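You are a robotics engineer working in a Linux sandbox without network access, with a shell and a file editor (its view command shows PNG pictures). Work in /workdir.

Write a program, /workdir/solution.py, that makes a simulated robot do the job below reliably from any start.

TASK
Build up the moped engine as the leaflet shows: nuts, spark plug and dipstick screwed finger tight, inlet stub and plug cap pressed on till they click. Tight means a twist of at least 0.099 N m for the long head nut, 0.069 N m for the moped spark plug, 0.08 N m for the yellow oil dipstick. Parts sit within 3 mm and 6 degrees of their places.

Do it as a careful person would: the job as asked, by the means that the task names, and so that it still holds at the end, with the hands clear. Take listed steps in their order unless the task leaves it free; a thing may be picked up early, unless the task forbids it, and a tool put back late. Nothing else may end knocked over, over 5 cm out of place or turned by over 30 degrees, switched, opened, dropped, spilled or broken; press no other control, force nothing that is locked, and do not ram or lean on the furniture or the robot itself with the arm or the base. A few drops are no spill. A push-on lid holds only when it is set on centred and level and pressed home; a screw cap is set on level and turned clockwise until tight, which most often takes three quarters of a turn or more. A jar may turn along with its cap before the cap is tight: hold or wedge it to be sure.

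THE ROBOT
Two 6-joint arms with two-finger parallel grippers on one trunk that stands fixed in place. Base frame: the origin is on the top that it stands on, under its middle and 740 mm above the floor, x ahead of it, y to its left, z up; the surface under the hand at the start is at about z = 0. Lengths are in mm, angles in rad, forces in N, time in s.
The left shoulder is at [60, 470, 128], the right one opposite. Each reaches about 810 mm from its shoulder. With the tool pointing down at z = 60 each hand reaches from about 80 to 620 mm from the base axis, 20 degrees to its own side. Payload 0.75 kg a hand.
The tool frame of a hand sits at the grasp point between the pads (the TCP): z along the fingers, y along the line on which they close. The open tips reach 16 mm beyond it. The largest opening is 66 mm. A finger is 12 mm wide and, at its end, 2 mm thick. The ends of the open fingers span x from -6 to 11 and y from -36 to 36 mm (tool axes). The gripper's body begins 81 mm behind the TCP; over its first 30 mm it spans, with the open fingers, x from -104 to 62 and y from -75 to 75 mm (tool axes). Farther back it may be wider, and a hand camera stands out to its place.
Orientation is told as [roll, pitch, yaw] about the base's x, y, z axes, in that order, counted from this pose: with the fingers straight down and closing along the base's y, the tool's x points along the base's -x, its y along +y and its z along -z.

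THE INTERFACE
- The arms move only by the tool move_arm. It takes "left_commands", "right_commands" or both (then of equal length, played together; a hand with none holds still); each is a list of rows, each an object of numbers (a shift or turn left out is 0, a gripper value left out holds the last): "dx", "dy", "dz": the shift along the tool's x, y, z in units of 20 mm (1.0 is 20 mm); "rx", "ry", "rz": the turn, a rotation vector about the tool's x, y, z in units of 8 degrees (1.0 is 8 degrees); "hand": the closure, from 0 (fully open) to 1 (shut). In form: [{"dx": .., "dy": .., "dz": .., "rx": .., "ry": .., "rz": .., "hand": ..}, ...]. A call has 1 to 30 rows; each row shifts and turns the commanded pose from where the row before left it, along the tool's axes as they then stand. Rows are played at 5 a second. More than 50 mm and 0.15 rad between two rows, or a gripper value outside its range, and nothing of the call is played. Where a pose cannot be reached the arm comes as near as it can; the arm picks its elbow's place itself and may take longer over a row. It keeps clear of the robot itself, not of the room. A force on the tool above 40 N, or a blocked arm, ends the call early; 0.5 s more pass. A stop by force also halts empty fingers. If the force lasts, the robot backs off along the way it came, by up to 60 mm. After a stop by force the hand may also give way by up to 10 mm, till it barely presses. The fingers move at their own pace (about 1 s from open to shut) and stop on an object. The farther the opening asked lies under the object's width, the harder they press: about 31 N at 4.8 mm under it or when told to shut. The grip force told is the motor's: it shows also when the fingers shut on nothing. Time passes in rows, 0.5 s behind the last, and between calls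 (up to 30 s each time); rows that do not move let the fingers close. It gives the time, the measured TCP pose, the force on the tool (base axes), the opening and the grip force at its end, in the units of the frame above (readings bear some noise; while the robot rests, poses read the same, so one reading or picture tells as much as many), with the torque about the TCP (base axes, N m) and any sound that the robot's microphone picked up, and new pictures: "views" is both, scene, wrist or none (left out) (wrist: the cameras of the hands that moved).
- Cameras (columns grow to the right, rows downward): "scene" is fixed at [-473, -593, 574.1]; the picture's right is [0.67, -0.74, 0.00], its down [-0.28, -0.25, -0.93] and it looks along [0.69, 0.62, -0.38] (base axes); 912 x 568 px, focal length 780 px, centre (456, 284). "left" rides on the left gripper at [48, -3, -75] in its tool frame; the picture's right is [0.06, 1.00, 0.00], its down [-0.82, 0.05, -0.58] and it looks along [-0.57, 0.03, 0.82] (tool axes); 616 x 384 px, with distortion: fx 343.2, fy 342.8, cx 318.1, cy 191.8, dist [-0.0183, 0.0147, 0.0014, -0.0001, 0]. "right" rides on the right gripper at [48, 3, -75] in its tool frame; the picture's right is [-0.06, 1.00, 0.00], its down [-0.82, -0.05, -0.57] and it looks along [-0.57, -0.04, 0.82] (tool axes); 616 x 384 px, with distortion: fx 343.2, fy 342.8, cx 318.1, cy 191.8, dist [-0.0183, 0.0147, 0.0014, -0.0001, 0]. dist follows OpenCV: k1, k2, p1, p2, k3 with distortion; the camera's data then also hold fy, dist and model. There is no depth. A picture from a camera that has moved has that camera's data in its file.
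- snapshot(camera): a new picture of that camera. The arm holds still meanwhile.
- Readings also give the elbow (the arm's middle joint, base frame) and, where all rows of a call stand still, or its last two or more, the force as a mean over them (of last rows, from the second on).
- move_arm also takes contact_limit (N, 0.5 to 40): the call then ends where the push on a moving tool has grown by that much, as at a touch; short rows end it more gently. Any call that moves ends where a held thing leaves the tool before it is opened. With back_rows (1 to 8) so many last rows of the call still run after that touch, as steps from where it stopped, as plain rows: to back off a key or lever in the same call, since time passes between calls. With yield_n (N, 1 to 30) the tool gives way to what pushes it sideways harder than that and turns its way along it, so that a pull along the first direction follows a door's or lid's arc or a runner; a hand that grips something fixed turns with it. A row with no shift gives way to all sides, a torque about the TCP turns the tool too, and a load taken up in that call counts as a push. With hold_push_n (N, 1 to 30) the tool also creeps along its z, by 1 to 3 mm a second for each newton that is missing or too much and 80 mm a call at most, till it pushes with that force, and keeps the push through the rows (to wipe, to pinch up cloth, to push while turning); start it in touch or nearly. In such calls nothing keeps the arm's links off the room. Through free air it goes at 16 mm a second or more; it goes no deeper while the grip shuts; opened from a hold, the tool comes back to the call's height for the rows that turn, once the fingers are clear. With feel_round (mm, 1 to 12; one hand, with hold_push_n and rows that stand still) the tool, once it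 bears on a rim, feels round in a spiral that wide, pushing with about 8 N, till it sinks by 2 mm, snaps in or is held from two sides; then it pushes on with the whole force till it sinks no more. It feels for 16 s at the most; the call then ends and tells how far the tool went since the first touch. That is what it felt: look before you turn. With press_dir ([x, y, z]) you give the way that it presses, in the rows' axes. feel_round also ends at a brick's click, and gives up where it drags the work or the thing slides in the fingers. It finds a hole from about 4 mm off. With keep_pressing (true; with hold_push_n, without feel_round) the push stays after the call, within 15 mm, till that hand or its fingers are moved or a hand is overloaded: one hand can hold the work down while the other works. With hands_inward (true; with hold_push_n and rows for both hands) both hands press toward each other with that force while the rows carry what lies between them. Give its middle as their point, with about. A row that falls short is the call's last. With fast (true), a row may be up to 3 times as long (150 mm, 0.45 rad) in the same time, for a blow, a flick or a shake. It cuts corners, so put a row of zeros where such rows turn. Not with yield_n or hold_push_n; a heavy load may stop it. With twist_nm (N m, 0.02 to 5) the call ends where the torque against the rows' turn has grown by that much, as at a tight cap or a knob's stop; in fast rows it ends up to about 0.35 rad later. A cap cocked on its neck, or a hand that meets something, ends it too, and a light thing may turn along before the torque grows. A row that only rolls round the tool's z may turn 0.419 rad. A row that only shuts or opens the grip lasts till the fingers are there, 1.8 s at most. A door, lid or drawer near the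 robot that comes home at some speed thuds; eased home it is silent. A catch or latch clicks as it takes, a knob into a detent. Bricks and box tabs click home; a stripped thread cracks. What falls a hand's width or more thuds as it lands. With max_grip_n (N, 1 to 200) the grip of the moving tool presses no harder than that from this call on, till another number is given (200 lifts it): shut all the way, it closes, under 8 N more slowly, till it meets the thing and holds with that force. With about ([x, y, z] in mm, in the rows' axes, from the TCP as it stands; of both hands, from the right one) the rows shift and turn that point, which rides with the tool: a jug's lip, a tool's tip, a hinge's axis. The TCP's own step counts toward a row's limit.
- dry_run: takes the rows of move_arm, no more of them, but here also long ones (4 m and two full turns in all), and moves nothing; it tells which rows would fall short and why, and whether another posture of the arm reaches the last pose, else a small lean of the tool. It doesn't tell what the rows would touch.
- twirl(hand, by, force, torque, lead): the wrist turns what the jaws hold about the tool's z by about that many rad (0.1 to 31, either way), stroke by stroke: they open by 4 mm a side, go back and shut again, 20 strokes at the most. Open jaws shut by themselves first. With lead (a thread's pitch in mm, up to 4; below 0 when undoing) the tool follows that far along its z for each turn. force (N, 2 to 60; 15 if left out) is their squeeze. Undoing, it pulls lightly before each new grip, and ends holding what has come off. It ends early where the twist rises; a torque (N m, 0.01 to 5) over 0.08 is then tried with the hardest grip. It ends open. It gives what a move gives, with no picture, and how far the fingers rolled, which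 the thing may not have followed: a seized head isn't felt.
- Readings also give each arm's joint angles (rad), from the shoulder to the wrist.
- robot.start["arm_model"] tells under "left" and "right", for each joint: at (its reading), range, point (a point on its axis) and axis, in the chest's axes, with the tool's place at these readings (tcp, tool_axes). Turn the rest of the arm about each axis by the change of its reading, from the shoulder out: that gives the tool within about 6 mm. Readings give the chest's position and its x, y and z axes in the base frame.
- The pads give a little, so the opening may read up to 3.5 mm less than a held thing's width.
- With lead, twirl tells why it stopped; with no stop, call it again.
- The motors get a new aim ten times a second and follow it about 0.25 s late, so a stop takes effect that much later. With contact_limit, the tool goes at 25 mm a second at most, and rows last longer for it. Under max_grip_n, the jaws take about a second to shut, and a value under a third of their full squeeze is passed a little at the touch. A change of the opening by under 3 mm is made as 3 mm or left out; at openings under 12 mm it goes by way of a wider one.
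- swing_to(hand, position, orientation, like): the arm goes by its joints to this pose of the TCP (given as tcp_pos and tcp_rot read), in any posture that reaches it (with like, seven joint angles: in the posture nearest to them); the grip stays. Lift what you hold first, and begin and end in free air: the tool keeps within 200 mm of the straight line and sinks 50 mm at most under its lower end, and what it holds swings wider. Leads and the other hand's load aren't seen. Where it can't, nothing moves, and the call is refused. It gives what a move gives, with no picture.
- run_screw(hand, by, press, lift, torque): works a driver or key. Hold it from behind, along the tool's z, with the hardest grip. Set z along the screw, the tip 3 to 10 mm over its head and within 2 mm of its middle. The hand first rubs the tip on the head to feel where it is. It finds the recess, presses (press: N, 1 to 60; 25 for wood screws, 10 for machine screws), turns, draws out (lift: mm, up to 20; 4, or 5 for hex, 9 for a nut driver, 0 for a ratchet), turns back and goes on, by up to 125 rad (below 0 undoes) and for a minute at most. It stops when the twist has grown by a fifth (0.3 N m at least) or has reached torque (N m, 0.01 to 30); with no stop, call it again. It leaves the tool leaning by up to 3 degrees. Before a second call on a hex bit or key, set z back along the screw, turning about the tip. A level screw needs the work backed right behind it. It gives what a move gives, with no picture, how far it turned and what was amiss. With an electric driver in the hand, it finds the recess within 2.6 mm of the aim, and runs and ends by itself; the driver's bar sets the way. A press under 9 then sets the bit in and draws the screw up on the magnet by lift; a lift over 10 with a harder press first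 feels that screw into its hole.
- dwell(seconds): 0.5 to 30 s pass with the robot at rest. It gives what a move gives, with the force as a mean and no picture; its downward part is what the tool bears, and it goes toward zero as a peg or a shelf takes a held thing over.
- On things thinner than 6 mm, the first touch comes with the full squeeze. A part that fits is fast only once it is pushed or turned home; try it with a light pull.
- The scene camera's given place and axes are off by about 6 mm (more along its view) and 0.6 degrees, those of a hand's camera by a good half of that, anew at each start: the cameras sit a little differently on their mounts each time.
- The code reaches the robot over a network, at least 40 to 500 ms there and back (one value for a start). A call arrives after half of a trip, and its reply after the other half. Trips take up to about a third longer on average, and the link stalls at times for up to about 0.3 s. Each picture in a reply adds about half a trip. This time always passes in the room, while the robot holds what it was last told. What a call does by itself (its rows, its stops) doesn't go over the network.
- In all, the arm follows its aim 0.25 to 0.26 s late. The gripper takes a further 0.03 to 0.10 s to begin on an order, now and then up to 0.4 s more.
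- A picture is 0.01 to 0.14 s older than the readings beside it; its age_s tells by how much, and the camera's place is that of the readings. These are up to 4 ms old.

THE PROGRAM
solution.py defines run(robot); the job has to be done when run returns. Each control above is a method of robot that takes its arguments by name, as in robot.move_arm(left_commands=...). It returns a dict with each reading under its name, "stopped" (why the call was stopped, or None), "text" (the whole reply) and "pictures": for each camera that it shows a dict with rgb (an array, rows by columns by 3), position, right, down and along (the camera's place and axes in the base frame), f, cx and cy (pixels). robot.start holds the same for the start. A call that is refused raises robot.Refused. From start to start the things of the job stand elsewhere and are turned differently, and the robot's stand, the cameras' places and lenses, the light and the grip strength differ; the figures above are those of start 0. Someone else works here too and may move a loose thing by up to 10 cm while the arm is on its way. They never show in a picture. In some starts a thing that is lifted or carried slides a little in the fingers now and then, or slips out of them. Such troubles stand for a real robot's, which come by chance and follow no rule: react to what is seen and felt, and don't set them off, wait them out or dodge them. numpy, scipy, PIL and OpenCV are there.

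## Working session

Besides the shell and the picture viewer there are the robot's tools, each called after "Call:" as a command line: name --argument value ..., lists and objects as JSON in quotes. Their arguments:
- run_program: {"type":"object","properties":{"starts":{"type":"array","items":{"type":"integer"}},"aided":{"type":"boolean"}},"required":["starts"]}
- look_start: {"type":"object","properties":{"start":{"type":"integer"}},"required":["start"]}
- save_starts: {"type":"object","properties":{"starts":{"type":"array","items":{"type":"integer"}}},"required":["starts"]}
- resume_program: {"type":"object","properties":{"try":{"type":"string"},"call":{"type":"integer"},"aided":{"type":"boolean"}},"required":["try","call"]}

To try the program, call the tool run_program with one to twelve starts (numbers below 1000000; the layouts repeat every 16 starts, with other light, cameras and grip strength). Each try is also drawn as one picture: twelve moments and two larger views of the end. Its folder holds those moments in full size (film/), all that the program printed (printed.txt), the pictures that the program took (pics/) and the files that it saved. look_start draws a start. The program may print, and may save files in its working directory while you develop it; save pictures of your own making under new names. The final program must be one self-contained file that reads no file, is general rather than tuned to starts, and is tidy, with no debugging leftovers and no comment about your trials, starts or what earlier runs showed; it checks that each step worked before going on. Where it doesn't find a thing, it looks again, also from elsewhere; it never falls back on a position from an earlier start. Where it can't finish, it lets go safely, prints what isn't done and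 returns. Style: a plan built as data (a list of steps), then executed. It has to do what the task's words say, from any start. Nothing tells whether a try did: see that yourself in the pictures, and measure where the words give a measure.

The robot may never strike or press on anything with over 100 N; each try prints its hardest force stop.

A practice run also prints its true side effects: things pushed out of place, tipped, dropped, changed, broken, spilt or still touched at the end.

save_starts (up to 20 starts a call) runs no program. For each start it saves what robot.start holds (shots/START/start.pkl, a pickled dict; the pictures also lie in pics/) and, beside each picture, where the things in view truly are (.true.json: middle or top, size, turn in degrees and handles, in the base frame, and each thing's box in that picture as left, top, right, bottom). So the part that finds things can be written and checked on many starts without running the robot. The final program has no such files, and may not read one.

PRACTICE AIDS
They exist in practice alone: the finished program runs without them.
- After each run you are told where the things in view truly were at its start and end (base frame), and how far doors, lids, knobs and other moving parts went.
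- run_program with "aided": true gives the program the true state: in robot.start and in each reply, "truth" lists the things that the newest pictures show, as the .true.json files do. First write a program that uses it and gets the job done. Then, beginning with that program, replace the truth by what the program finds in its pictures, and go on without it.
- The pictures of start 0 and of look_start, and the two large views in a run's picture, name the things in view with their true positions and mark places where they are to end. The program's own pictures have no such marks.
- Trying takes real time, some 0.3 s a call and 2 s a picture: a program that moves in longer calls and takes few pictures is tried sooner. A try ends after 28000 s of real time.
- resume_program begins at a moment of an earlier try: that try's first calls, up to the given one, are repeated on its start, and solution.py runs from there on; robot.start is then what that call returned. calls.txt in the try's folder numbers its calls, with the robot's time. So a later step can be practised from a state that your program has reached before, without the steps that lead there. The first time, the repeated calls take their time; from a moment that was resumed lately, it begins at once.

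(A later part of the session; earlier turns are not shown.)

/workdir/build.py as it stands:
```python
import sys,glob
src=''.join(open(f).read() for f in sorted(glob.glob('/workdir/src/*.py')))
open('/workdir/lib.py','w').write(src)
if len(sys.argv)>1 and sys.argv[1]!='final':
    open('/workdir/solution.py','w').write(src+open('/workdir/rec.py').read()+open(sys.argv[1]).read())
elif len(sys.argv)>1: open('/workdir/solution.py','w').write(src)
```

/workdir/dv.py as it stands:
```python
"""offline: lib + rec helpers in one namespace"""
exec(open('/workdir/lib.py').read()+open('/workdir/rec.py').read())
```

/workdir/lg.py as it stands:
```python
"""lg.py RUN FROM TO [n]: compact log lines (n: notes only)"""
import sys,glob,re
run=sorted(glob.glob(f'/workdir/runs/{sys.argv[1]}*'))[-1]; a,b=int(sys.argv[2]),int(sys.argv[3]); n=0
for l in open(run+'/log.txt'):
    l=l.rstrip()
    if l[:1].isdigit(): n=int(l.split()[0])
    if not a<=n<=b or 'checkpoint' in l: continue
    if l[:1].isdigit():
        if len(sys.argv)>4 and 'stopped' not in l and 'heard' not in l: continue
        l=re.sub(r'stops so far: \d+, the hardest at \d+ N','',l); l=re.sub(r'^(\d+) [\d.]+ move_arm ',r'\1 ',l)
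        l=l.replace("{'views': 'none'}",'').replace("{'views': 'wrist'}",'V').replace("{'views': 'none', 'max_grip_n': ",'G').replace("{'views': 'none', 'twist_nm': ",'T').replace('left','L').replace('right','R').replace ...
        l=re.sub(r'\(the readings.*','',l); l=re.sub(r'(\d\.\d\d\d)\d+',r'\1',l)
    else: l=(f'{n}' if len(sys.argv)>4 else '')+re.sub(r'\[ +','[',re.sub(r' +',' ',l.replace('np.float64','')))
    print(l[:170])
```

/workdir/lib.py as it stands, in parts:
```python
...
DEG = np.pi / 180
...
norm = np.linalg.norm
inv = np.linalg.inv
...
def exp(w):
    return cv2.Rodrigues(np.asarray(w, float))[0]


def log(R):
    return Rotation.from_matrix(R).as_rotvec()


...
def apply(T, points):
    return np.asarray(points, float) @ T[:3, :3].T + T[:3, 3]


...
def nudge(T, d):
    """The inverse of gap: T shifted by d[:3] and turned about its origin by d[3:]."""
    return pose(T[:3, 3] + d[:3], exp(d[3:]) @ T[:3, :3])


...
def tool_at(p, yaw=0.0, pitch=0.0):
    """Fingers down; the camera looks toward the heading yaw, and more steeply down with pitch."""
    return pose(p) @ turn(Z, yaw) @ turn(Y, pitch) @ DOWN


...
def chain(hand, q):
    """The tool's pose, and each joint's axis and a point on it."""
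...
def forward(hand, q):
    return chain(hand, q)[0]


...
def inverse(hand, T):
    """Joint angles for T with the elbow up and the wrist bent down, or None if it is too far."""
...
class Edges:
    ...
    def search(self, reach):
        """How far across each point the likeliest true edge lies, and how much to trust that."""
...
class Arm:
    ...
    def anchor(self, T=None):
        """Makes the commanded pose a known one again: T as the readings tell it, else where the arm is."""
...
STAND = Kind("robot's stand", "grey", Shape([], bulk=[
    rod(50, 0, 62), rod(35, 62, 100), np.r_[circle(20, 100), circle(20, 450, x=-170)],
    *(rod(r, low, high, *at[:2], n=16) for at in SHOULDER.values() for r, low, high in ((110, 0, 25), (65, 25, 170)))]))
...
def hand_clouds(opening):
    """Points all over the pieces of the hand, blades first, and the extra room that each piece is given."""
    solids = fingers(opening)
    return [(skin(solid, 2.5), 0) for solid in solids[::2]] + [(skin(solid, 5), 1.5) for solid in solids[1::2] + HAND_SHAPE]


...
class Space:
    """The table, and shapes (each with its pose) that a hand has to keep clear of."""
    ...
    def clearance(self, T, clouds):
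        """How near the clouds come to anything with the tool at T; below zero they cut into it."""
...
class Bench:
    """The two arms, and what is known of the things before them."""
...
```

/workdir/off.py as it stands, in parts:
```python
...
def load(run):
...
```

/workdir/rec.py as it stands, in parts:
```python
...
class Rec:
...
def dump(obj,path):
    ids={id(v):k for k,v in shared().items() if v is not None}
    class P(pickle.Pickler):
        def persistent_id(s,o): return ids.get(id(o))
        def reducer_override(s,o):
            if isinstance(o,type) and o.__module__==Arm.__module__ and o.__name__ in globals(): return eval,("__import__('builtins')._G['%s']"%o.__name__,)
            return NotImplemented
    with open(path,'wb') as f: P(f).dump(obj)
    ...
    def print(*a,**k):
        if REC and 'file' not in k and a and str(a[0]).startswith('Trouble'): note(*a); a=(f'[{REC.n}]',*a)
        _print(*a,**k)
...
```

```bash
cd /workdir && python3 lg.py 033_start7 1072 1153 | grep -v "fit best" | cut -c1-170 | awk 'NR<30 || /#|stopped|reach/' | head -90
```

```text
1072 L 8  [278.3 398.3 291.5] [2.1 -1.5 0.6] [-0.01 -0.02 0.04] 22.3 0.1
1073 R 30 V [29.7 116.4 81.3] [-0.3 0.7 1.7] [-0.08 -0.02 0.03] 24.8 0.0
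1074 R 16 V [24.2 119.3 81.6] [0.8 -6.1 -1.0] [0.03 -0.02 0.02] 24.8 0.0  R hand out of reach approached as far as the arm can: row 7 (row 7: the arm would meet the robot
 # sight head nut 2 40.26892268629323 True [19. 122. 6.] -> [17.5 122.9 7.3] axis [0.83 -0.56 -0.05]
 # pick head nut [18. 123. 7.] ((-5.6), 'right', 'z', 4, 'd', 4, 'open', 26, 'tilt', 15) 0.2s
1075 R 2 G200} [24.0 119.5 81.8] [0.9 -6.1 -1.2] [0.05 0.03 0.06] 24.8 0.1
1076 R 25 V [15.3 124.3 40.2] [-0.2 6.9 -0.7] [-0.03 0.0 -0.04] 24.8 0.2
1077 R 9  [22.6 130.7 31.1] [-0.4 6.7 1.3] [-0.03 0.03 0.05] 24.8 0.1
1078 R 3  [22.3 130.5 31.2] [-0.3 6.1 0.7] [-0.01 0.0 0.03] 24.8 0.1  R hand out of reach approached as far as the arm can: row 1 (row 1: the arm would meet the robot's b
1079 R 3  [21.8 130.5 31.0] [0.7 6.3 -0.5] [0.01 -0.01 0.05] 24.8 0.0  R hand out of reach approached as far as the arm can: row 1 (row 1: the arm would meet the robot's 
1080 R 3  [20.1 128.1 31.1] [-0.3 7.1 0.1] [-0.06 -0.02 0.05] 24.8 0.0  R hand out of reach approached as far as the arm can: row 1 (row 1: the arm would meet the robot's
1081 R 12  [27.0 150.7 30.9] [0.2 -2.4 1.2] [0.04 -0.05 -0.04] 24.8 0.1  R hand out of reach approached as far as the arm can: row 3 (row 3: the arm is stretched; short b
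1082 R 12  [27.2 148.4 27.9] [0.1 -2.6 0.6] [0.0 0.0 -0.06] 24.8 0.1  R hand out of reach approached as far as the arm can: row 1 (row 1: joint 2 at its end (1 is at the 
 # bring TROUBLE the fingers missed the head nut
 # Trouble: the fingers missed the head nut.
 # Trouble: a pose is out of reach.
 # pick head nut [18. 122. 7.] ((-5.7), 'right', 'z', 4, 'd', 4, 'open', 22, 'tilt', 15) 0.2s
1083 R 21 V [27.1 148.7 27.3] [-0.6 -1.8 0.6] [0.02 -0.02 -0.04] 24.8 0.1  R hand out of reach approached as far as the arm can: row 1 (row 1: joint 2 at its end (1 is at
1084 R 29 V [20.2 150.5 16.5] [0.4 8.3 1.6] [-0.12 0.03 -0.06] 24.8 0.2  R hand out of reach approached as far as the arm can: row 3 (row 3: the arm would meet the robot'
 # sight head nut 2 40.26892268629323 False [18. 122. 7.] -> [17.6 122.1 7.1] axis [0.81 -0.59 -0.04]
1085 R 30  [19.3 150.3 16.8] [-0.7 7.0 -0.2] [0.0 0.02 -0.06] 24.8 0.1  R hand out of reach approached as far as the arm can: row 1 (row 1: the arm would meet the robot's
1086 R 25  [18.4 156.8 29.4] [0.4 -4.1 0.8] [0.0 -0.03 0.05] 24.8 0.0  R hand out of reach approached as far as the arm can: row 1 (row 1: joint 2 at its end (1 is at the
1087 L 18 V [141.1 119.2 248.6] [-0.6 3.3 -1.9] [0.01 0.02 0.05] 22.3 0.2
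1088 R 30  [77.7 120.7 40.2] [0.5 -1.2 -1.0] [0.06 0.0 -0.02] 24.8 0.0  R hand out of reach approached as far as the arm can: row 4 (row 4: the arm would meet the other a
1089 R 30  [78.2 124.0 39.9] [0.1 3.4 -0.9] [-0.04 0.02 -0.01] 24.8 0.1  R hand out of reach approached as far as the arm can: row 1 (row 1: the arm would meet the other 
1090 R 7  [44.7 120.3 58.0] [0.4 7.6 -0.7] [-0.05 -0.01 0.04] 24.8 0.0
1091 L 18 V [135.0 191.6 256.6] [1.2 -2.5 0.8] [0.06 0.0 -0.05] 22.3 0.1
1092 R 30  [86.2 122.0 84.7] [-0.9 -4.8 -0.3] [0.01 0.03 -0.05] 24.8 0.0  R hand out of reach approached as far as the arm can: row 5 (row 5: the arm is stretched; short 
1093 R 30  [90.5 144.5 56.7] [0.1 2.1 0.3] [0.01 0.01 0.05] 24.8 0.1  R hand out of reach approached as far as the arm can: row 3 (row 3: the arm is stretched; short by 1
1096 R 30  [89.9 142.9 54.7] [0.3 -0.5 -0.6] [0.04 -0.01 -0.03] 24.8 0.1  R hand out of reach approached as far as the arm can: row 1 (row 1: the arm is stretched; short 
1097 R 25  [92.1 160.6 31.3] [0.5 -3.6 0.0] [0.0 -0.01 0.04] 24.8 0.1  R hand out of reach approached as far as the arm can: row 2 (row 2: joint 2 at its end (1 is at the
1099 R 30  [92.6 159.3 19.2] [-0.7 4.1 -1.3] [-0.05 -0.07 -0.02] 24.8 0.0  R hand out of reach approached as far as the arm can: row 1 (row 1: the arm is stretched; short
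1100 R 22  [89.2 172.8 20.4] [-0.4 -3.0 -0.3] [-0.05 -0.06 0.01] 24.8 0.1  R hand out of reach approached as far as the arm can: row 2 (row 2: joint 2 at its end (1 is at
1103 R 30  [86.2 91.5 90.2] [-0.8 9.2 0.6] [-0.03 0.0 -0.04] 24.8 0.0  R hand out of reach approached as far as the arm can: row 8 (row 8: joint 6 at its end (1 is at the
1104 R 16 V [71.6 83.2 86.1] [0.1 -5.9 -0.3] [0.02 -0.03 0.06] 24.8 0.1  R hand out of reach approached as far as the arm can: row 4 (row 4: the arm would meet the robot'
 # sight head nut 6 150.26892268629322 False [18. 122. 7.] -> [17.6 122.1 7.1] axis [0.81 -0.59 -0.04]
1105 R 30  [83.6 41.4 101.2] [-0.2 4.7 -0.3] [0.04 0.07 -0.04] 24.8 0.1  R hand out of reach approached as far as the arm can: row 4 (row 4: joint 6 at its end (1 is at t
1106 R 13  [58.4 42.8 92.5] [1.4 -6.0 -0.5] [0.04 0.01 0.1] 24.8 0.0  R hand out of reach approached as far as the arm can: row 3 (row 3: the arm would meet the robot's b
1108 R 30  [78.7 47.1 92.2] [-1.0 6.3 0.0] [-0.01 0.04 -0.02] 24.8 0.1  R hand out of reach approached as far as the arm can: row 2 (row 2: joint 6 at its end (1 is at th
1111 R 30  [94.1 27.3 94.8] [-0.8 4.1 0.1] [-0.03 0.0 -0.01] 24.8 0.0  R hand out of reach approached as far as the arm can: row 1 (row 1: joint 6 at its end (1 is at the
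1112 R 8  [156.7 -46.0 128.7] [0.4 4.0 -0.7] [-0.02 -0.02 -0.04] 24.8 0.0  R hand out of reach approached as far as the arm can: row 4 (row 4: joint 6 at its end (1 is at
1114 R 30  [157.5 -46.8 128.9] [0.4 2.3 -0.5] [0.02 0.04 -0.03] 24.8 0.0  R hand out of reach approached as far as the arm can: row 1 (row 1: joint 6 at its end (1 is at 
1115 R 12  [255.6 -162.5 137.4] [1.1 3.3 -0.7] [-0.06 0.03 -0.04] 24.8 0.0  R hand out of reach approached as far as the arm can: row 8 (row 8: joint 6 at its end (1 is a
1117 R 30  [255.5 -163.3 137.5] [1.1 1.2 0.8] [0.02 -0.01 0.04] 24.8 0.0  R hand out of reach approached as far as the arm can: row 1 (row 1: joint 6 at its end (1 is at 
1118 R 22  [328.4 -304.5 98.5] [0.4 0.1 2.4] [-0.07 0.08 0.03] 24.8 0.0  R hand out of reach approached as far as the arm can: row 19 (row 19: joint 4 at its end (1 is at
1121 R 30  [329.3 -305.8 95.2] [1.0 -1.2 1.2] [-0.04 -0.01 0.03] 24.8 0.0  R hand out of reach approached as far as the arm can: row 1 (row 1: joint 4 at its end (1 is at
1122 R 30  [342.5 -127.0 56.9] [-2.4 0.8 3.9] [-0.14 0.0 -0.1] 25.2 1.5 stopped in row 17 (R hand): the force on the tool passed its limit at 50 N 
 # bring TROUBLE the right arm was stopped in row 17 (right hand): the force on the tool passed its limit at 50 N (the readings are from after the stop); the commanded po
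 # Trouble: the right arm was stopped in row 17 (right hand): the force on the tool passed its limit at 50 N (the readings are from after the stop); the commanded pose is
1124 R 22  [222.7 -318.0 197.0] [0.8 1.8 0.6] [-0.02 0.08 0.04] 24.8 0.1  R hand out of reach approached as far as the arm can: row 10 (row 10: joint 5 at its end (1 is a
 # pick head nut [18. 122. 7.] None 0.0s
1125 R 30  [222.3 -318.4 197.3] [0.7 0.4 1.1] [0.03 0.08 0.01] 24.8 0.2  R hand out of reach approached as far as the arm can: row 1 (row 1: joint 5 at its end (1 is at t
1131 R 30  [185.4 -295.0 25.4] [5.3 8.4 10.2] [0.22 -0.11 0.11] 26.4 5.5  R hand out of reach approached as far as the arm can: row 3 (row 3: the arm would meet the robot
1132 R 30  [184.4 -295.8 25.7] [3.2 9.4 11.2] [0.22 -0.08 0.1] 26.3 5.3  R hand out of reach approached as far as the arm can: row 2 (row 2: the arm would meet the robot'
1135 R 30  [145.7 -371.8 63.0] [-1.1 -1.6 -0.4] [0.03 -0.09 -0.04] 24.8 0.0  R hand out of reach approached as far as the arm can: row 11 (row 11: the arm would meet the 
1139 R 30  [133.7 -373.4 93.1] [1.9 1.4 -0.1] [0.05 0.03 0.02] 24.8 0.0  R hand out of reach approached as far as the arm can: row 15 (row 15: the arm would meet the robo
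1142 R 30  [38.6 -354.3 132.4] [-0.3 -1.2 -0.5] [0.03 -0.07 -0.04] 24.8 0.0  R hand out of reach approached as far as the arm can: row 14 (row 14: joint 6 at its end (1 i
1143 R 16 V [123.2 -252.8 51.4] [-0.9 -0.3 0.5] [-0.03 0.08 -0.01] 24.8 0.0 stopped in row 13 (R hand): the arm was blocked (hand on something outside); the commanded pos
 # bring TROUBLE the right arm was stopped in row 13 (right hand): the arm was blocked (hand on something outside); the commanded pose is now the measured one
 # Trouble: the right arm was stopped in row 13 (right hand): the arm was blocked (hand on something outside); the commanded pose is now the measured one.
 # pick head nut [18. 122. 7.] None 0.0s
1145 R 30  [157.1 -500.2 219.9] [0.5 1.4 -1.5] [0.06 -0.05 -0.01] 24.8 0.0  R hand out of reach approached as far as the arm can: row 1 (row 1: joint 5 at its end (1 is a
1148 R 30  [163.0 -498.6 218.9] [0.4 0.9 -0.7] [0.07 -0.02 0.06] 24.8 0.0  R hand out of reach approached as far as the arm can: row 1 (row 1: joint 5 at its end (1 is at
1151 R 30  [160.4 -500.1 221.0] [1.7 0.5 -0.4] [0.02 -0.02 0.03] 24.8 0.1  R hand out of reach approached as far as the arm can: row 2 (row 2: joint 5 at its end (1 is at
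1152 R 7  [161.2 -500.7 220.3] [-0.3 -0.1 0.4] [0.01 0.01 -0.02] 24.8 0.0  R hand out of reach approached as far as the arm can: row 1 (row 1: joint 5 at its end (1 is at
 # bring TROUBLE the right hand finds no clear way
 # Trouble: the right hand finds no clear way.
 # pick head nut [18. 122. 7.] None 0.0s
 # bring TROUBLE the right hand finds no clear way
 # Trouble: the right hand finds no clear way.
 # pick head nut [18. 122. 7.] None 0.0s
 # bring TROUBLE the right hand finds no clear way
 # Trouble: the right hand finds no clear way.
 # pick head nut [18. 122. 7.] None 0.0s
 # bring TROUBLE the right hand finds no clear way
 # Trouble: the right hand finds no clear way.
 # carry_out TROUBLE the head nut could not be mounted
```

```bash
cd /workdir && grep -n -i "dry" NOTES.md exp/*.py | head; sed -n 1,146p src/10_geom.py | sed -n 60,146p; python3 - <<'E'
import json,glob,numpy as np
for s in range(16):
    seen={}
    for f in sorted(glob.glob(f'shots/{s}/pics/*true.json')):
        d=json.load(open(f)); L=d if isinstance(d,list) else d.get('things',d)
        for t in L:
            c=t.get('centre')
            if c and np.hypot(c[0],c[1])<150: seen[(t['name'],tuple(c))]=1
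    print(s,list(seen))
E
```

```text
def nudge(T, d):
    """The inverse of gap: T shifted by d[:3] and turned about its origin by d[3:]."""
    return pose(T[:3, 3] + d[:3], exp(d[3:]) @ T[:3, :3])


def frame(p, z, x):
    """The pose at p with this z axis and its x axis as near to x as can be."""
    z = unit(z)
    x = unit(x - np.dot(x, z) * z)
    return pose(p, np.c_[x, np.cross(z, x), z])


def heading(angle):
    return np.array([np.cos(angle), np.sin(angle), 0.0])


def wrap(angle, period=2 * np.pi):
    return (angle + period / 2) % period - period / 2


def yaw_of(T):
    return np.arctan2(T[1, 0], T[0, 0])


def angle_between(a, b):
    return np.arccos(np.clip(np.dot(unit(a), unit(b)), -1, 1))


def skew(v):
    o = np.zeros(len(v))
    return np.stack([o, -v[:, 2], v[:, 1], v[:, 2], o, -v[:, 0], -v[:, 1], v[:, 0], o], 1).reshape(-1, 3, 3)


DOWN = pose(R=np.diag([-1.0, 1.0, -1.0]))


def tool_at(p, yaw=0.0, pitch=0.0):
    """Fingers down; the camera looks toward the heading yaw, and more steeply down with pitch."""
    return pose(p) @ turn(Z, yaw) @ turn(Y, pitch) @ DOWN


# -------------------------------------------------------------- kinematics
# Six joints: waist, shoulder, elbow, forearm roll, wrist pitch, wrist roll.

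SIDE = {"left": 1, "right": -1}
SHOULDER = {hand: np.array([60.0, 470.0 * s, 128.0]) for hand, s in SIDE.items()}
UPPER_ARM, FOREARM, HAND = np.array([59.55, 0.0, 300.0]), 300.0, 199.8
JOINT_LOW = np.array([-2.9, -1.6, 0.42, -2.6, 0.35, -2.95])
JOINT_HIGH = np.array([2.9, 1.18, 2.9, 2.6, 2.15, 2.95])
STIFFNESS = np.array([43.0, 265.0, 227.0, 10.4, 37.0, 10.4])


def chain(hand, q):
    """The tool's pose, and each joint's axis and a point on it."""
    R1 = exp(Z * q[0]) @ exp(Y * q[1])
    R2 = R1 @ exp(Y * q[2])
    R3 = R2 @ exp(Z * q[3])
    R4 = R3 @ exp(Y * q[4]) @ exp(Z * q[5])
    elbow = SHOULDER[hand] + R1 @ UPPER_ARM
    wrist = elbow + R2[:, 2] * FOREARM
    axes = np.array([Z, R1[:, 1], R2[:, 1], R2[:, 2], R3[:, 1], R4[:, 2]])
    points = np.array([SHOULDER[hand], SHOULDER[hand], elbow, elbow, wrist, wrist])
    return pose(wrist + R4[:, 2] * HAND, R4), axes, points


def forward(hand, q):
    return chain(hand, q)[0]


def jacobian(hand, q):
    T, axes, points = chain(hand, q)
    return np.c_[np.cross(axes, T[:3, 3] - points), axes].T


def inverse(hand, T):
    """Joint angles for T with the elbow up and the wrist bent down, or None if it is too far."""
    w = T[:3, 3] - T[:3, 2] * HAND - SHOULDER[hand]
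    a, b, d = norm(UPPER_ARM), FOREARM, norm(w)
    if not abs(a - b) + 1 < d < a + b:
        return None
    upper = np.arctan2(np.hypot(w[0], w[1]), w[2]) - np.arccos((a * a + d * d - b * b) / (2 * a * d))
    lean = np.arctan2(UPPER_ARM[0], UPPER_ARM[2])
    q0, q1 = np.arctan2(w[1], w[0]), upper - lean
    q2 = np.pi - np.arccos((a * a + b * b - d * d) / (2 * a * b)) + lean
    W = (exp(Z * q0) @ exp(Y * (q1 + q2))).T @ T[:3, :3]
    return np.array([q0, q1, q2, np.arctan2(W[1, 2], W[0, 2]), np.arccos(np.clip(W[2, 2], -1, 1)),
                     np.arctan2(W[2, 1], -W[2, 0])])
0 [('long head nut', (98.0, -100.0, 7.0))]
1 [('long head nut', (125.0, 57.0, 7.0))]
2 []
3 []
4 []
5 []
6 []
7 [('long head nut', (129.0, 61.0, 7.0)), ('long head nut', (25.0, 122.0, 7.0))]
8 []
9 []
10 [('long head nut', (147.0, -6.0, 7.0)), ('long head nut', (48.0, -68.0, 7.0))]
11 []
12 []
13 [('reed valve block', (135.0, -54.0, 23.0)), ('long head nut', (59.0, -97.0, 7.0))]
14 []
15 [('long head nut', (122.0, -29.0, 7.0))]
```

```bash
cd /workdir && python3 lg.py 033_start2 1305 1356 | grep -v "fit best" | cut -c1-170 | head -70
```

```text
1305 L 1  [295.1 95.4 231.5] [0.6 -5.1 0.1] [0.07 0.01 0.14] 10.1 32.1
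1306 L 1  [294.9 95.5 231.5] [-0.5 -3.3 1.2] [-0.1 -0.06 0.1] 10.1 31.9
1307 L 1  [294.8 95.3 231.3] [0.7 -5.7 -0.7] [0.02 0.03 0.1] 10.1 31.7
1308 L 1  [294.6 95.4 231.3] [0.9 -3.2 -0.6] [-0.11 -0.08 0.06] 10.1 32.0
1309 L 1  [294.6 95.2 231.3] [1.3 -5.8 -0.1] [0.01 0.0 0.08] 10.1 31.9
1310 L 1  [294.4 95.3 231.3] [0.1 -3.0 0.2] [-0.09 -0.06 0.09] 10.1 31.9
1311 L 1  [294.1 95.4 231.4] [-1.4 -1.8 -0.9] [-0.14 -0.1 0.1] 10.1 31.8
1312 L 2  [294.1 95.4 231.4] [-0.2 -1.4 0.7] [0.09 -0.03 0.06] 10.1 32.2
1313 L 2 G200} [294.1 95.4 231.4] [0.7 -1.0 0.1] [0.0 -0.03 0.05] 20.2 0.1
1314 L 4  [293.4 96.5 263.3] [-2.2 3.6 -2.4] [-0.04 -0.02 0.02] 20.2 0.0
1315 L 11 V [278.9 107.7 297.3] [1.4 -3.7 1.0] [0.02 0.04 -0.01] 20.2 0.1
1316 L 22 V [303.9 113.6 295.5] [-0.8 1.4 -1.1] [0.03 -0.05 0.06] 20.2 0.0
 # sits True [0.2 -0.4 0.5] False
 # pick plug cap [372. -137. 10.] ((-10.1), 'right', 'z', 25.8, 'd', 7, 'open', 60, 'tilt', 12) 0.2s
1317 L 26  [275.2 398.9 291.6] [1.1 -1.3 2.2] [0.0 -0.03 -0.04] 20.2 0.0
1318 R 15 V [354.2 -142.1 90.9] [-2.5 -1.9 -0.6] [-0.03 0.04 -0.03] 21.2 0.0
1319 R 23 V [376.1 -122.8 93.9] [-2.1 -2.8 -0.6] [-0.02 0.01 -0.02] 21.2 0.0
 # sight plug cap 2 52.54037944546153 True [372. -137. 10.] -> [372.5 -137.2 10.5] axis [-1. 0.07 0.04]
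 # pick plug cap [373. -137. 11.] ((-10.1), 'right', 'z', 25.8, 'd', 7, 'open', 60, 'tilt', 12) 0.2s
1320 R 2 G200} [376.5 -122.5 93.7] [-2.7 -2.6 0.6] [0.08 0.01 -0.03] 60.1 0.1
1321 R 7 V [377.1 -127.7 53.4] [0.7 1.0 0.9] [-0.04 -0.02 0.1] 60.1 0.1
1322 R 3  [375.7 -130.5 38.6] [-0.6 -0.2 0.5] [-0.02 0.04 -0.03] 60.1 0.1
1323 R 3  [376.1 -135.1 21.4] [0.4 1.2 1.8] [0.0 0.02 0.02] 60.1 0.0
1324 R 2 G200} [375.9 -135.5 20.9] [1.2 1.5 5.5] [0.0 0.05 0.03] 51.1 32.0
1325 R 7 V [376.4 -128.4 49.4] [-0.4 -0.1 -1.5] [0.03 -0.08 -0.02] 51.1 32.0
 # held moved [-0.1 -0.9 -0.3] [2.7 -0. 0.7] off plan [-0.7 -0.9 -0.4] [2.7 0. 0.7] q0.80
1326 R 27 V [142.8 40.7 33.0] [-1.2 -3.4 0.5] [-0.07 -0.01 0.04] 51.1 32.2
 # held moved [0.1 -0. -0.1] [0.1 -0. 0.1] off plan [-0.7 -0.9 -0.5] [2.8 0. 0.8] q0.79
1327 R 5  [142.9 38.4 22.4] [0.3 3.8 5.7] [0.06 -0.13 -0.01] 51.1 31.9
1328 R 2 G200} [142.4 37.5 22.6] [0.3 -0.7 -0.4] [0.05 -0.04 0.07] 62.3 0.2
1329 R 4  [141.6 43.6 56.5] [0.1 -5.1 -1.5] [0.01 -0.01 -0.04] 62.3 0.2
 # pick plug cap [144. 38. 10.] ((-4.0), 'right', 'z', 9, 'd', 9, 'open', 31, 'tilt', 0) 0.1s
1330 R 7 V [136.4 49.2 85.9] [0.1 0.1 -0.8] [0.03 -0.03 -0.05] 62.3 0.0
1331 R 24 V [144.2 18.0 92.5] [-0.1 3.8 0.1] [-0.07 -0.08 0.04] 62.3 0.1
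 # sight plug cap 2 52.54037944546153 True [144. 38. 10.] -> [146.5 36.7 10.3] axis [-0.56 -0.83 0.03]
 # pick plug cap [146. 37. 10.] ((-4.0), 'right', 'z', 9, 'd', 9, 'open', 31, 'tilt', 0) 0.1s
1332 R 2 G200} [144.0 17.9 92.6] [0.9 1.6 -0.6] [0.01 -0.01 0.01] 31.3 0.1
1333 R 10 V [164.2 53.0 58.3] [-1.2 -4.5 -0.8] [0.01 -0.07 -0.01] 31.3 0.1
1334 R 3  [162.2 54.1 43.5] [0.2 -1.2 2.1] [-0.04 -0.02 0.02] 31.3 0.1
1335 R 2  [161.8 53.5 41.9] [0.3 -1.4 1.3] [0.04 -0.02 -0.04] 31.3 0.0
1336 R 2  [161.1 52.2 38.5] [-0.4 -0.2 0.3] [0.04 0.03 0.03] 31.3 0.0
1337 R 3  [161.5 53.5 24.8] [0.3 0.9 1.4] [-0.03 0.03 0.02] 31.3 0.0
1338 R 2 G200} [161.6 52.4 21.2] [0.5 2.3 3.7] [-0.13 0.09 0.1] 17.3 32.2
1339 R 7 V [161.7 53.9 52.2] [-0.7 0.6 -1.7] [-0.01 -0.03 0.0] 17.3 32.2
 # held moved [0.1 0.5 0.3] [-0.1 0.2 -0.2] off plan [1.3 0.5 0.2] [-0.1 0.3 -0.2] q0.65
1340 R 30  [129.3 67.2 231.7] [-0.5 -2.0 0.7] [0.04 -0.01 0.05] 17.3 32.1  R hand out of reach approached as far as the arm can: row 7 (row 7: the arm is stretched; short
1341 R 6 V [126.0 72.4 233.6] [-0.5 0.0 -0.2] [-0.08 0.0 0.01] 17.3 32.2
 # held moved [0. 0. -0.] [-0. 0. -0.] off plan [1.3 0.5 0.1] [-0.1 0.3 -0.2] q0.63
1342 L 23 V [-10.6 100.1 283.3] [-1.3 -4.4 2.1] [0.03 -0.02 -0.03] 20.2 0.1
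1343 L 16 V [58.9 129.9 241.8] [-1.2 -3.3 1.1] [0.04 0.1 0.08] 20.2 0.0
1344 L 16  [277.4 395.3 290.0] [-3.1 0.3 -1.8] [0.0 -0.07 0.04] 20.2 0.1
 # witness [223, 172] sees [-0.7 -1.7 0.3] [0. -3.3 -0.6] off plan [0.5 -1.2 0.5] [-0.1 -3. -0.8] q0.73
1345 L 2 G200} [277.5 395.3 290.2] [-1.5 -0.2 -2.4] [-0.03 0.0 0.01] 31.0 0.0
 # bring TROUBLE the left hand finds no clear way
 # Trouble: the left hand finds no clear way.
1346 snapshot {'camera': 'R'}
 # held moved [-0. 0. 0.] [-0. -0. -0.] off plan [1.3 0.5 0.2] [-0.1 0.3 -0.2] q0.62
1347 L 26 V [24.3 86.1 235.7] [0.8 3.0 -0.9] [0.01 0.03 0.04] 31.0 0.1
1348 L 19 V [88.3 138.2 237.3] [-0.3 -1.0 1.8] [0.04 0.02 0.03] 31.0 0.0
 # held moved [-1.4 -0.2 1.6] [0. -3.9 -0.6] off plan [-0.1 0.3 1.8] [-0.1 -3.6 -0.8] q0.49
1349 L 19  [277.5 397.4 289.4] [-3.0 -0.7 -1.5] [-0.01 -0.07 0.03] 31.0 0.1
 # witness [173, 170] sees [-0.8 -1.9 0.2] [0. -3.8 -0.9] off plan [0.4 -1.4 0.4] [-0.1 -3.5 -1.1] q0.67 ADOPTED
1350 R 26 V [76.3 12.3 165.8] [-1.1 5.8 0.9] [0.0 0.02 -0.08] 17.3 32.0  R hand out of reach approached as far as the arm can: row 8 (row 8: the arm would meet the robot'
 # held moved [-0.1 0.1 0.1] [-0. -0. 0.1] off plan [-0.2 0.4 1.9] [-0.1 -3.6 -0.7] q0.50
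1351 R 13  [77.1 12.0 166.1] [-0.2 5.0 0.4] [0.05 0.03 0.02] 17.3 31.5  R hand out of reach approached as far as the arm can: row 1 (row 1: the arm would meet the robot's
1352 R 2 G200} [77.1 11.9 166.6] [0.4 3.5 -0.4] [0.06 0.0 0.01] 29.2 0.1  heard: thud
1353 R 8  [77.1 11.8 166.6] [0.6 3.5 -0.1] [0.05 0.04 -0.02] 29.2 0.2  R hand out of reach approached as far as the arm can: row 1 (row 1: the arm would meet the robot's 
 # pick plug cap [73. -3. 153.] ((-4.0), 'right', 'z', 9, 'd', 9, 'open', 31, 'tilt', 0) 0.1s
1354 R 17 V [82.5 -19.0 269.6] [0.6 4.0 1.5] [-0.05 0.03 0.0] 29.2 0.1
1355 R 23 V [116.5 -3.4 264.6] [-1.3 -4.0 -1.2] [-0.04 -0.01 -0.04] 29.2 0.1
```

```bash
cd /workdir && cat > exp/dry.py <<'E'

def run(robot):
    import pickle
    b=Bench(robot); rnd=np.random.default_rng(1); out=[]
    print({h:[(j['at'],j['range']) for j in robot.start['arm_model'][h]['joints']] if 'joints' in robot.start['arm_model'][h] else robot.start['arm_model'][h] for h in ['left']})
    for a in b.arms.values(): a.anchor(a.home)
    def row(step): return dict(zip(("dx","dy","dz","rx","ry","rz"),map(float,(*step[:3,3]/20,*log(step[:3,:3])/(8*DEG)))))
    for h,a in b.arms.items():
        n=0
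        while n<450:
            r,az=rnd.uniform(50,200),rnd.uniform(-1.9,1.9); z=rnd.uniform(15,60) if n%3==0 else rnd.uniform(15,380)
            T=nudge(tool_at((r*np.cos(az),r*np.sin(az),z),rnd.uniform(0,6.28)),np.r_[0,0,0,rnd.normal(0,0.25 if z<60 else 0.6,2),0])
            q=inverse(h,T)
            if q is None or abs(q[5])>2.9 or abs(q[3])>2.6 or not 0.2<q[4]<2.2: continue
            q0=inverse(h,a.aim); P=[forward(h,q0+(q-q0)*t) for t in (0,.15,.3,.45,.6,.7,.8,.9,1)]
            try: t=robot.dry_run(**{h+'_commands':[row(inv(A)@B) for A,B in zip(P,P[1:])]})
            except robot.Refused as e: t={'text':'REFUSED '+str(e)}
            out.append((h,P,t['text'])); n+=1
            if n<4: print(q.round(2),{k:v for k,v in t.items() if k!='pictures'})
    pickle.dump(out,open('dry.pkl','wb'))
E
python3 build.py exp/dry.py
```

```text
(no output)
```

Call:
run_program --starts '[7]'

```text
start 7: the program ran to its end; ended at 363 s after 902 calls; force stops 0; side effects: none; picture: runs/034_start7/film.png
truly, at the start (base frame, mm): green base gasket middle [208.0, 564.0, 25.0], turned -105.0 degrees; cylinder barrel middle [347.0, 392.0, 35.0], turned -7.0 degrees; copper head gasket middle [314.0, 536.0, 25.0], turned -105.0 degrees; cylinder head middle [169.0, 280.0, 18.0], turned 74.0 degrees; thick head washer middle [205.0, -61.0, 22.0], turned -89.0 degrees; thick head washer middle [206.0, -101.0, 22.0], turned -89.0 degrees; thick head washer middle [207.0, -141.0, 22.0], turned -89.0 degrees; thick head washer middle [207.0, -181.0, 22.0], turned -89.0 degrees; reed valve block middle [391.0, 144.0, 23.0], turned -51.0 degrees; long head nut middle [129.0, 61.0, 7.0], turned 43.0 degrees; long head nut middle [313.0,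 -171.0, 19.0], turned 20.0 degrees; long head nut middle [312.0, -132.0, 19.0], turned 114.0 degrees; long head nut middle [25.0, 122.0, 7.0], turned -130.0 degrees; black inlet stub middle [139.0, -247.0, 16.0], turned 110.0 degrees; yellow oil dipstick middle [421.0, -258.0, 14.0], turned 150.0 degrees; moped spark plug middle [363.0, -145.0, 64.0], turned -89.0 degrees
truly, at the end (base frame, mm): green base gasket middle [208.0, 564.0, 25.0], turned -105.0 degrees; cylinder barrel middle [347.0, 392.0, 35.0], turned -7.0 degrees; copper head gasket middle [314.0, 536.0, 25.0], turned -105.0 degrees; cylinder head middle [169.0, 280.0, 18.0], turned 74.0 degrees; thick head washer middle [205.0, -61.0, 22.0], turned -89.0 degrees; thick head washer middle [206.0, -101.0, 22.0], turned -89.0 degrees; thick head washer middle [207.0, -141.0, 22.0], turned -89.0 degrees; thick head washer middle [207.0, -181.0, 22.0], turned -89.0 degrees; reed valve block middle [391.0, 144.0, 23.0], turned -51.0 degrees; long head nut middle [129.0, 61.0, 7.0], turned 43.0 degrees; long head nut middle [313.0, -171.0, 19.0], turned 20.0 degrees; long head nut middle [312.0, -132.0, 19.0], turned 114.0 degrees; long head nut middle [25.0, 122.0, 7.0], turned -130.0 degrees; black inlet stub middle [139.0, -247.0, 16.0], turned 110.0 degrees; yellow oil dipstick middle [421.0, -258.0, 14.0], turned 150.0 degrees; moped spark plug middle [363.0, -145.0, 64.0], turned -89.0 degrees
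{'left': {'at': [0.47159, -0.19286, 0.0, 1.5057, 0.00035, 1.84499, 0.46967], 'range': [[-3.05433, 3.05433], [-1.81514, 1.22173], [0.0, 0.0], [0.03491, 3.10669], [-3.05433, 3.05433], [-1.8326, 2.19911], [-3.05433, 3.05433]], 'point': [[60.0, 470.0, -48.0], [60.0, 470.0, 0.0], [60.0, 470.0, 0.0], [60.9, 469.6, 305.9], [233.1, 381.7, 356.9], [319.3, 337.8, 382.4], [317.7, 338.5, 277.7]], 'axis': [[0.0, 0.0, -1.0], [0.4543, 0.8909, 0.0], [0.0, 0.0, 0.0], [0.4543, 0.8909, 0.0], [-0.8614, 0.4393, -0.255], [0.4543, 0.8908, -0.0003], [0.0147, -0.0072, 0.9999]], 'slides': [False, False, False, False, False, False, False], 'tcp': [316.4, 339.2, 182.7], 'tool_axes': [[-0.9999, 0.0012, 0.0139], [0.0013, 1.0, 0.0071], [-0.0139, 0.0072, -0.9999]]}}
[-1.71  0.32  1.88 -0.16  1.15 -1.31] {'stopped': None, 'text': "left hand would fall short: row 8 (row 8: the arm would meet the robot's body; short by 21.0 mm and 0.017 rad; another posture of the arm reaches the last pose)", 'left hand would fall short': "row 8 (row 8: the arm would meet the robot's body; short by 21.0 mm and 0.017 rad; another posture of the arm reaches the last pose)"}
[-1.7   0.15  1.73  0.18  1.31  1.69] {'stopped': None, 'text': 'every row is in reach', 'every row is in reach': ''}
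[-1.49  0.41  1.7   0.22  0.72  0.62] {'stopped': None, 'text': 'every row is in reach', 'every row is in reach': ''}
[ 1.62  0.06  2.19 -0.11  1.03  1.07] {'stopped': None, 'text': 'every row is in reach', 'every row is in reach': ''}
[ 1.83 -0.22  1.6  -0.36  1.1   2.66] {'stopped': None, 'text': 'every row is in reach', 'every row is in reach': ''}
[ 1.59  0.79  0.43 -0.51  2.19  2.81] {'stopped': None, 'text': 'every row is in reach', 'every row is in reach': ''}
```

```bash
cd /workdir && cat > an33.py <<'E'
from dv import *
import re,collections
D=pickle.load(open('runs/034_start7/dry.pkl','rb'))
C=collections.Counter(); data=[]
for h,P,t in D:
    m=re.search(r'\(row (\d+): ([^;]*);( short by ([\d.]+) mm and ([\d.]+))?',t)
    C[m.group(2) if m else t[:30]]+=1
    k=int(m.group(1)) if m else 9
    for i in range(5,min(k,8)+1): data.append((h,P[i],m.group(2) if i==k else 'ok',float(m.group(4) or 0) if i==k else 0))
print(C)
for h,T,w,s in data:
    if 'stretch' in w: print('stretch',inverse(h,T).round(2),s)
print('ok min q2',sorted(inverse(h,T)[2].round(3) for h,T,w,s in data if w=='ok')[:12])
pickle.dump(data,open('/tmp/dry.pkl','wb'))
sp=Space([(STAND.shape,np.eye(4))],table=False)
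import builtins
AMPLE=200
R=np.array([(sp.clearance(T,hand_clouds(66)),'body' in w,s,T[2,3]) for h,T,w,s in data if w=='ok' or 'body' in w])
for lo in range(-40,130,10):
    m=(R[:,0]>=lo)&(R[:,0]<lo+10); print(lo,m.sum(),int(R[m,1].sum()))
E
OMP_NUM_THREADS=1 python3 an33.py
```

```text
Counter({'every row is in reach': 634, "the arm would meet the robot's body": 266})
ok min q2 [np.float64(0.377), np.float64(0.419), np.float64(0.426), np.float64(0.427), np.float64(0.458), np.float64(0.461), np.float64(0.463), np.float64(0.475), np.float64(0.478), np.float64(0.478), np.float64(0.496), np.float64(0.503)]
-40 7 7
-30 36 36
-20 113 113
-10 86 61
0 114 24
10 107 13
20 3084 12
30 0 0
40 0 0
50 0 0
60 0 0
70 0 0
80 0 0
90 0 0
100 0 0
110 0 0
120 0 0
```

```bash
cd /workdir && cat > an34.py <<'E'
import dv
from dv import *
dv.AMPLE=200
data=pickle.load(open('/tmp/dry.pkl','rb'))
sp=Space([(STAND.shape,np.eye(4))],table=False)
names=['bl1','bl2','kn1','kn2','rail','cam','brk','wrist']
rows=[]
for h,T,w,s in data:
    cl=[sp.clearance(T,[c]) for c in hand_clouds(66)]
    if 'body' in w and min(cl)>5:
        k=int(np.argmin(cl)); P=apply(T,hand_clouds(66)[k][0]); 
        ax=np.hypot(P[:,0]+np.clip(P[:,2]-100,0,None)*170/350,P[:,1]); p=P[ax.argmin()]
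        print(h[0],T[:3,3].round(),'z',T[:3,2].round(1),names[k],round(min(cl)),'at',p.round(),'short',s,np.round(cl))
    rows.append((min(cl),'body' in w))
R=np.array(rows)
for lo in range(-10,130,5):
    m=(R[:,0]>=lo)&(R[:,0]<lo+5); print(lo,m.sum(),int(R[m,1].sum()),end=' | ')
E
OMP_NUM_THREADS=1 python3 an34.py | sed 's/  */ /g'
```

```text
l [ -33. -121. 37.] z [ 0.3 -0.1 -0.9] rail 10 at [-32. -36. 132.] short 101.0 [ 16. 108. 14. 105. 10. 68. 56. 43.]
l [146. -87. 319.] z [ 1. -0.1 -0. ] wrist 32 at [-47. -20. 305.] short 25.0 [179. 182. 154. 148. 87. 150. 59. 32.]
l [ 71. 126. 156.] z [ 0.2 0.4 -0.9] brk 15 at [-28. 27. 208.] short 6.0 [ 78. 87. 78. 85. 76. 128. 15. 79.]
l [ -24. -138. 34.] z [ 0.1 -0.2 -1. ] rail 9 at [ -8. -43. 116.] short 59.0 [112. 24. 105. 13. 9. 65. 48. 25.]
l [ 74. -16. 364.] z [ 0.9 -0.1 -0.5] wrist 16 at [-121. -9. 427.] short 21.0 [161. 96. 141. 73. 48. 115. 49. 16.]
l [ -21. -136. 37.] z [ 0.1 -0.3 -1. ] rail 7 at [-28. -33. 110.] short 52.0 [103. 19. 92. 9. 7. 42. 65. 27.]
l [ 33. 41. 290.] z [ 0.4 0.1 -0.9] rail 27 at [-64. 20. 329.] short 4.0 [134. 46. 137. 41. 27. 90. 87. 70.]
l [ 67. 12. 149.] z [ 0.3 0.1 -0.9] cam 7 at [-17. 4. 195.] short 4.0 [ 34. 38. 42. 56. 40. 7. 102. 41.]
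l [ 98. -136. 110.] z [ 0.6 -0.4 -0.7] wrist 11 at [-32. -21. 219.] short 40.0 [104. 49. 94. 37. 23. 50. 75. 11.]
l [113. 43. 182.] z [ 0.4 0.1 -0.9] brk 15 at [-26. 11. 227.] short 8.0 [ 85. 79. 109. 93. 79. 140. 15. 82.]
l [ 6. -56. 372.] z [ 0. -0.8 -0.6] brk 36 at [-101. 13. 430.] short 5.0 [129. 70. 123. 65. 79. 134. 36. 111.]
l [ -39. -128. 18.] z [-0.1 -0.1 -1. ] cam 20 at [-12. -61. 105.] short 34.0 [ 57. 72. 46. 61. 42. 20. 100. 51.]
l [ 55. -112. 172.] z [ 0. -0.5 -0.9] brk 13 at [-34. -17. 234.] short 19.0 [ 94. 65. 97. 80. 77. 133. 13. 88.]
l [ 103. -153. 90.] z [ 0.5 -0.5 -0.7] wrist 33 at [-11. -37. 211.] short 20.0 [ 85. 110. 61. 88. 47. 39. 91. 33.]
l [-16. -79. 62.] z [ 0.2 0. -1. ] brk 8 at [-12. -20. 170.] short 83.0 [ 9. 44. 15. 45. 8. 63. 8. 15.]
r [105. 120. 184.] z [ 0.7 0.2 -0.7] rail 49 at [ 7. 43. 209.] short 20.0 [131. 69. 131. 67. 49. 109. 82. 51.]
r [ 38. -40. 290.] z [ 0.6 -0. -0.8] rail 15 at [-77. -9. 333.] short 12.0 [ 42. 133. 31. 128. 15. 76. 78. 42.]
r [113. 136. 331.] z [ 0.8 0.6 -0.1] wrist 28 at [-52. 19. 307.] short 16.0 [174. 191. 141. 158. 82. 146. 62. 28.]
r [-12. 178. 109.] z [ 0.2 0.5 -0.8] wrist 19 at [-68. 40. 251.] short 62.0 [138. 57. 123. 49. 39. 79. 92. 19.]
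r [153. 70. 225.] z [ 0.9 -0. -0.3] brk 34 at [ 0. 7. 221.] short 22.0 [148. 88. 143. 80. 64. 138. 34. 40.]
r [ 20. 134. 31.] z [ 0.1 0.2 -1. ] kn1 23 at [-25. 70. 74.] short 7.0 [38. 85. 23. 74. 30. 24. 79. 43.]
r [ 10. -73. 318.] z [ 0.5 0.4 -0.8] brk 21 at [-110. -35. 379.] short 5.0 [ 87. 115. 82. 109. 82. 136. 21. 100.]
r [ 55. 145. 177.] z [ 0.3 0.6 -0.8] brk 8 at [-27. 23. 194.] short 41.0 [ 80. 101. 81. 101. 58. 127. 8. 44.]
r [ 13. -90. 249.] z [ 0.5 -0.2 -0.8] rail 5 at [-76. -17. 299.] short 12.0 [127. 36. 120. 23. 5. 68. 60. 29.]
r [120. 8. 322.] z [ 1. -0.1 -0.3] wrist 16 at [-81. 11. 345.] short 23.0 [156. 140. 128. 113. 58. 128. 22. 16.]
r [128. -6. 245.] z [ 0.9 -0. -0.5] wrist 7 at [-69. -6. 301.] short 14.0 [ 90. 156. 66. 135. 44. 77. 84. 7.]
r [115. -55. 201.] z [ 0.4 -0.3 -0.8] brk 22 at [-24. -17. 238.] short 6.0 [ 98. 90. 107. 110. 84. 148. 22. 84.]
r [ 36. -109. 244.] z [ 0.5 -0. -0.9] brk 16 at [-69. -26. 300.] short 16.0 [112. 107. 103. 97. 79. 141. 16. 82.]
r [ 36. 43. 231.] z [ 0.2 0.4 -0.9] rail 13 at [-52. 6. 280.] short 11.0 [ 25. 104. 20. 110. 13. 69. 83. 68.]
r [ 32. -100. 162.] z [ 0.5 0.2 -0.9] brk 6 at [-58. -25. 239.] short 15.0 [ 64. 73. 71. 94. 68. 115. 6. 82.]
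r [101. 30. 207.] z [ 0.8 -0.2 -0.6] cam 27 at [-10. 15. 223.] short 37.0 [ 71. 107. 62. 90. 45. 27. 104. 29.]
r [ 69. 82. 148.] z [ 0.5 0.1 -0.9] rail 11 at [-31. 26. 203.] short 12.0 [32. 87. 25. 95. 11. 70. 77. 42.]
r [ -8. 71. 312.] z [ 0.1 0.6 -0.8] rail 15 at [-90. 15. 358.] short 23.0 [ 33. 106. 20. 104. 15. 57. 86. 68.]
-10 35 32 | -5 51 29 | 0 56 16 | 5 58 8 | 10 52 8 | 15 55 5 | 20 62 4 | 25 80 3 | 30 79 3 | 35 69 1 | 40 80 0 | 45 101 1 | 50 91 0 | 55 75 0 | 60 95 0 | 65 88 0 | 70 105 0 | 75 90 0 | 80 109 0 | 85 104 0 | 90 113 0 | 95 114 0 | 100 111 0 | 105 106 0 | 110 99 0 | 115 115 0 | 120 95 0 | 125 100 0 | 
```

```bash
cd /workdir && cat > an35.py <<'E'
from dv import *
from scipy.optimize import minimize
data=pickle.load(open('/tmp/dry.pkl','rb'))
data=[d for d in data if np.hypot(*d[1][:2,3])<260]
rnd=np.random.default_rng(0)
pieces=[np.concatenate([c[::3] for c,_ in hand_clouds(66)[:4]]),hand_clouds(66)[4][0][::4],hand_clouds(66)[5][0][::2],hand_clouds(66)[6][0][::3]]
print([len(p) for p in pieces],len(data))
Y_=np.array(['body' in d[2] for d in data]); 
PP=[np.array([apply(d[1],p) for d in data],dtype=np.float32) for p in pieces]
W=[];F=[]
for h,T,w,s in data:
    _,_,pts=chain(h,inverse(h,T)); t=np.linspace(0,1,12)[:,None]
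    W.append(apply(T,np.c_[0*t,0*t,-135-65*t])); F.append(pts[4]+(pts[2]-pts[4])*t)
PP+=[np.float32(W),np.float32(F)]
def dist(P,p):
    x1,x2,r,rb,hb=p[:5]; a=np.float32([x1,0,100]); d=np.float32([x2-x1,0,350]); t=np.clip((P-a)@d/(d@d),-.3,1.5)
    d1=np.linalg.norm(P-a-t[...,None]*d,axis=-1)-r
    d2=np.maximum(np.hypot(P[...,0],P[...,1])-rb,P[...,2]-hb)
    return np.minimum(d1,d2).min(1)
def cl(p): return np.min([dist(P,p)-e for P,e in zip(PP,[0,*p[5:]])],axis=0)
def loss(p):
    c=np.clip(cl(p),-60,60); return np.sum(np.minimum(np.log1p(np.exp(np.where(Y_,c,-c)/2.5)),4))
p=np.array([0,-170,22,50,62,0,0,0,35,35.])
r=minimize(loss,p,method='Powell',options=dict(maxfev=700,xtol=.5,ftol=1e-3)); p=r.x; print(p.round(1),r.fun); c=cl(p)
for lo in range(-20,60,5):
    m=(c>=lo)&(c<lo+5); print(lo,m.sum(),Y_[m].sum(),end=' | ')
for i in np.flatnonzero(Y_&(c>6)): print(data[i][0],data[i][1][:3,3].round(),data[i][1][:3,2].round(1),c[i].round(),data[i][3],[int(dist(P[i:i+1],p)[0]) for P in PP])
E
OMP_NUM_THREADS=1 timeout 550 python3 an35.py
```

```text
[756, 378, 93, 211] 3202
[  -7.2 -123.9   27.7   52.7   53.6   -1.9   -8.1   -2.8   22.2   23.4] 81.7871547661157
-20 38 38 | -15 37 37 | -10 30 29 | -5 47 32 | 0 57 13 | 5 53 5 | 10 47 0 | 15 56 1 | 20 49 0 | 25 65 0 | 30 70 0 | 35 87 0 | 40 76 0 | 45 96 0 | 50 74 0 | 55 81 0 | left [ 71. 126. 156.] [ 0.2  0.4 -0.9] 6.0 6.0 [90, 61, 127, 3, 95, 95]
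left [115. -46.  53.] [ 0.5  0.2 -0.8] 7.0 3.0 [6, 23, 26, 70, 70, 41]
left [-22. 161.  31.] [ 0.3  0.4 -0.9] 6.0 52.0 [65, 50, 102, 3, 68, 68]
left [ 103. -153.   90.] [ 0.5 -0.5 -0.7] 6.0 20.0 [63, 54, 46, 105, 49, 29]
right [ 20. 134.  31.] [ 0.1  0.2 -1. ] 16.0 7.0 [22, 37, 36, 81, 77, 39]
right [115. -55. 201.] [ 0.4 -0.3 -0.8] 8.0 6.0 [93, 61, 128, 4, 90, 90]
```

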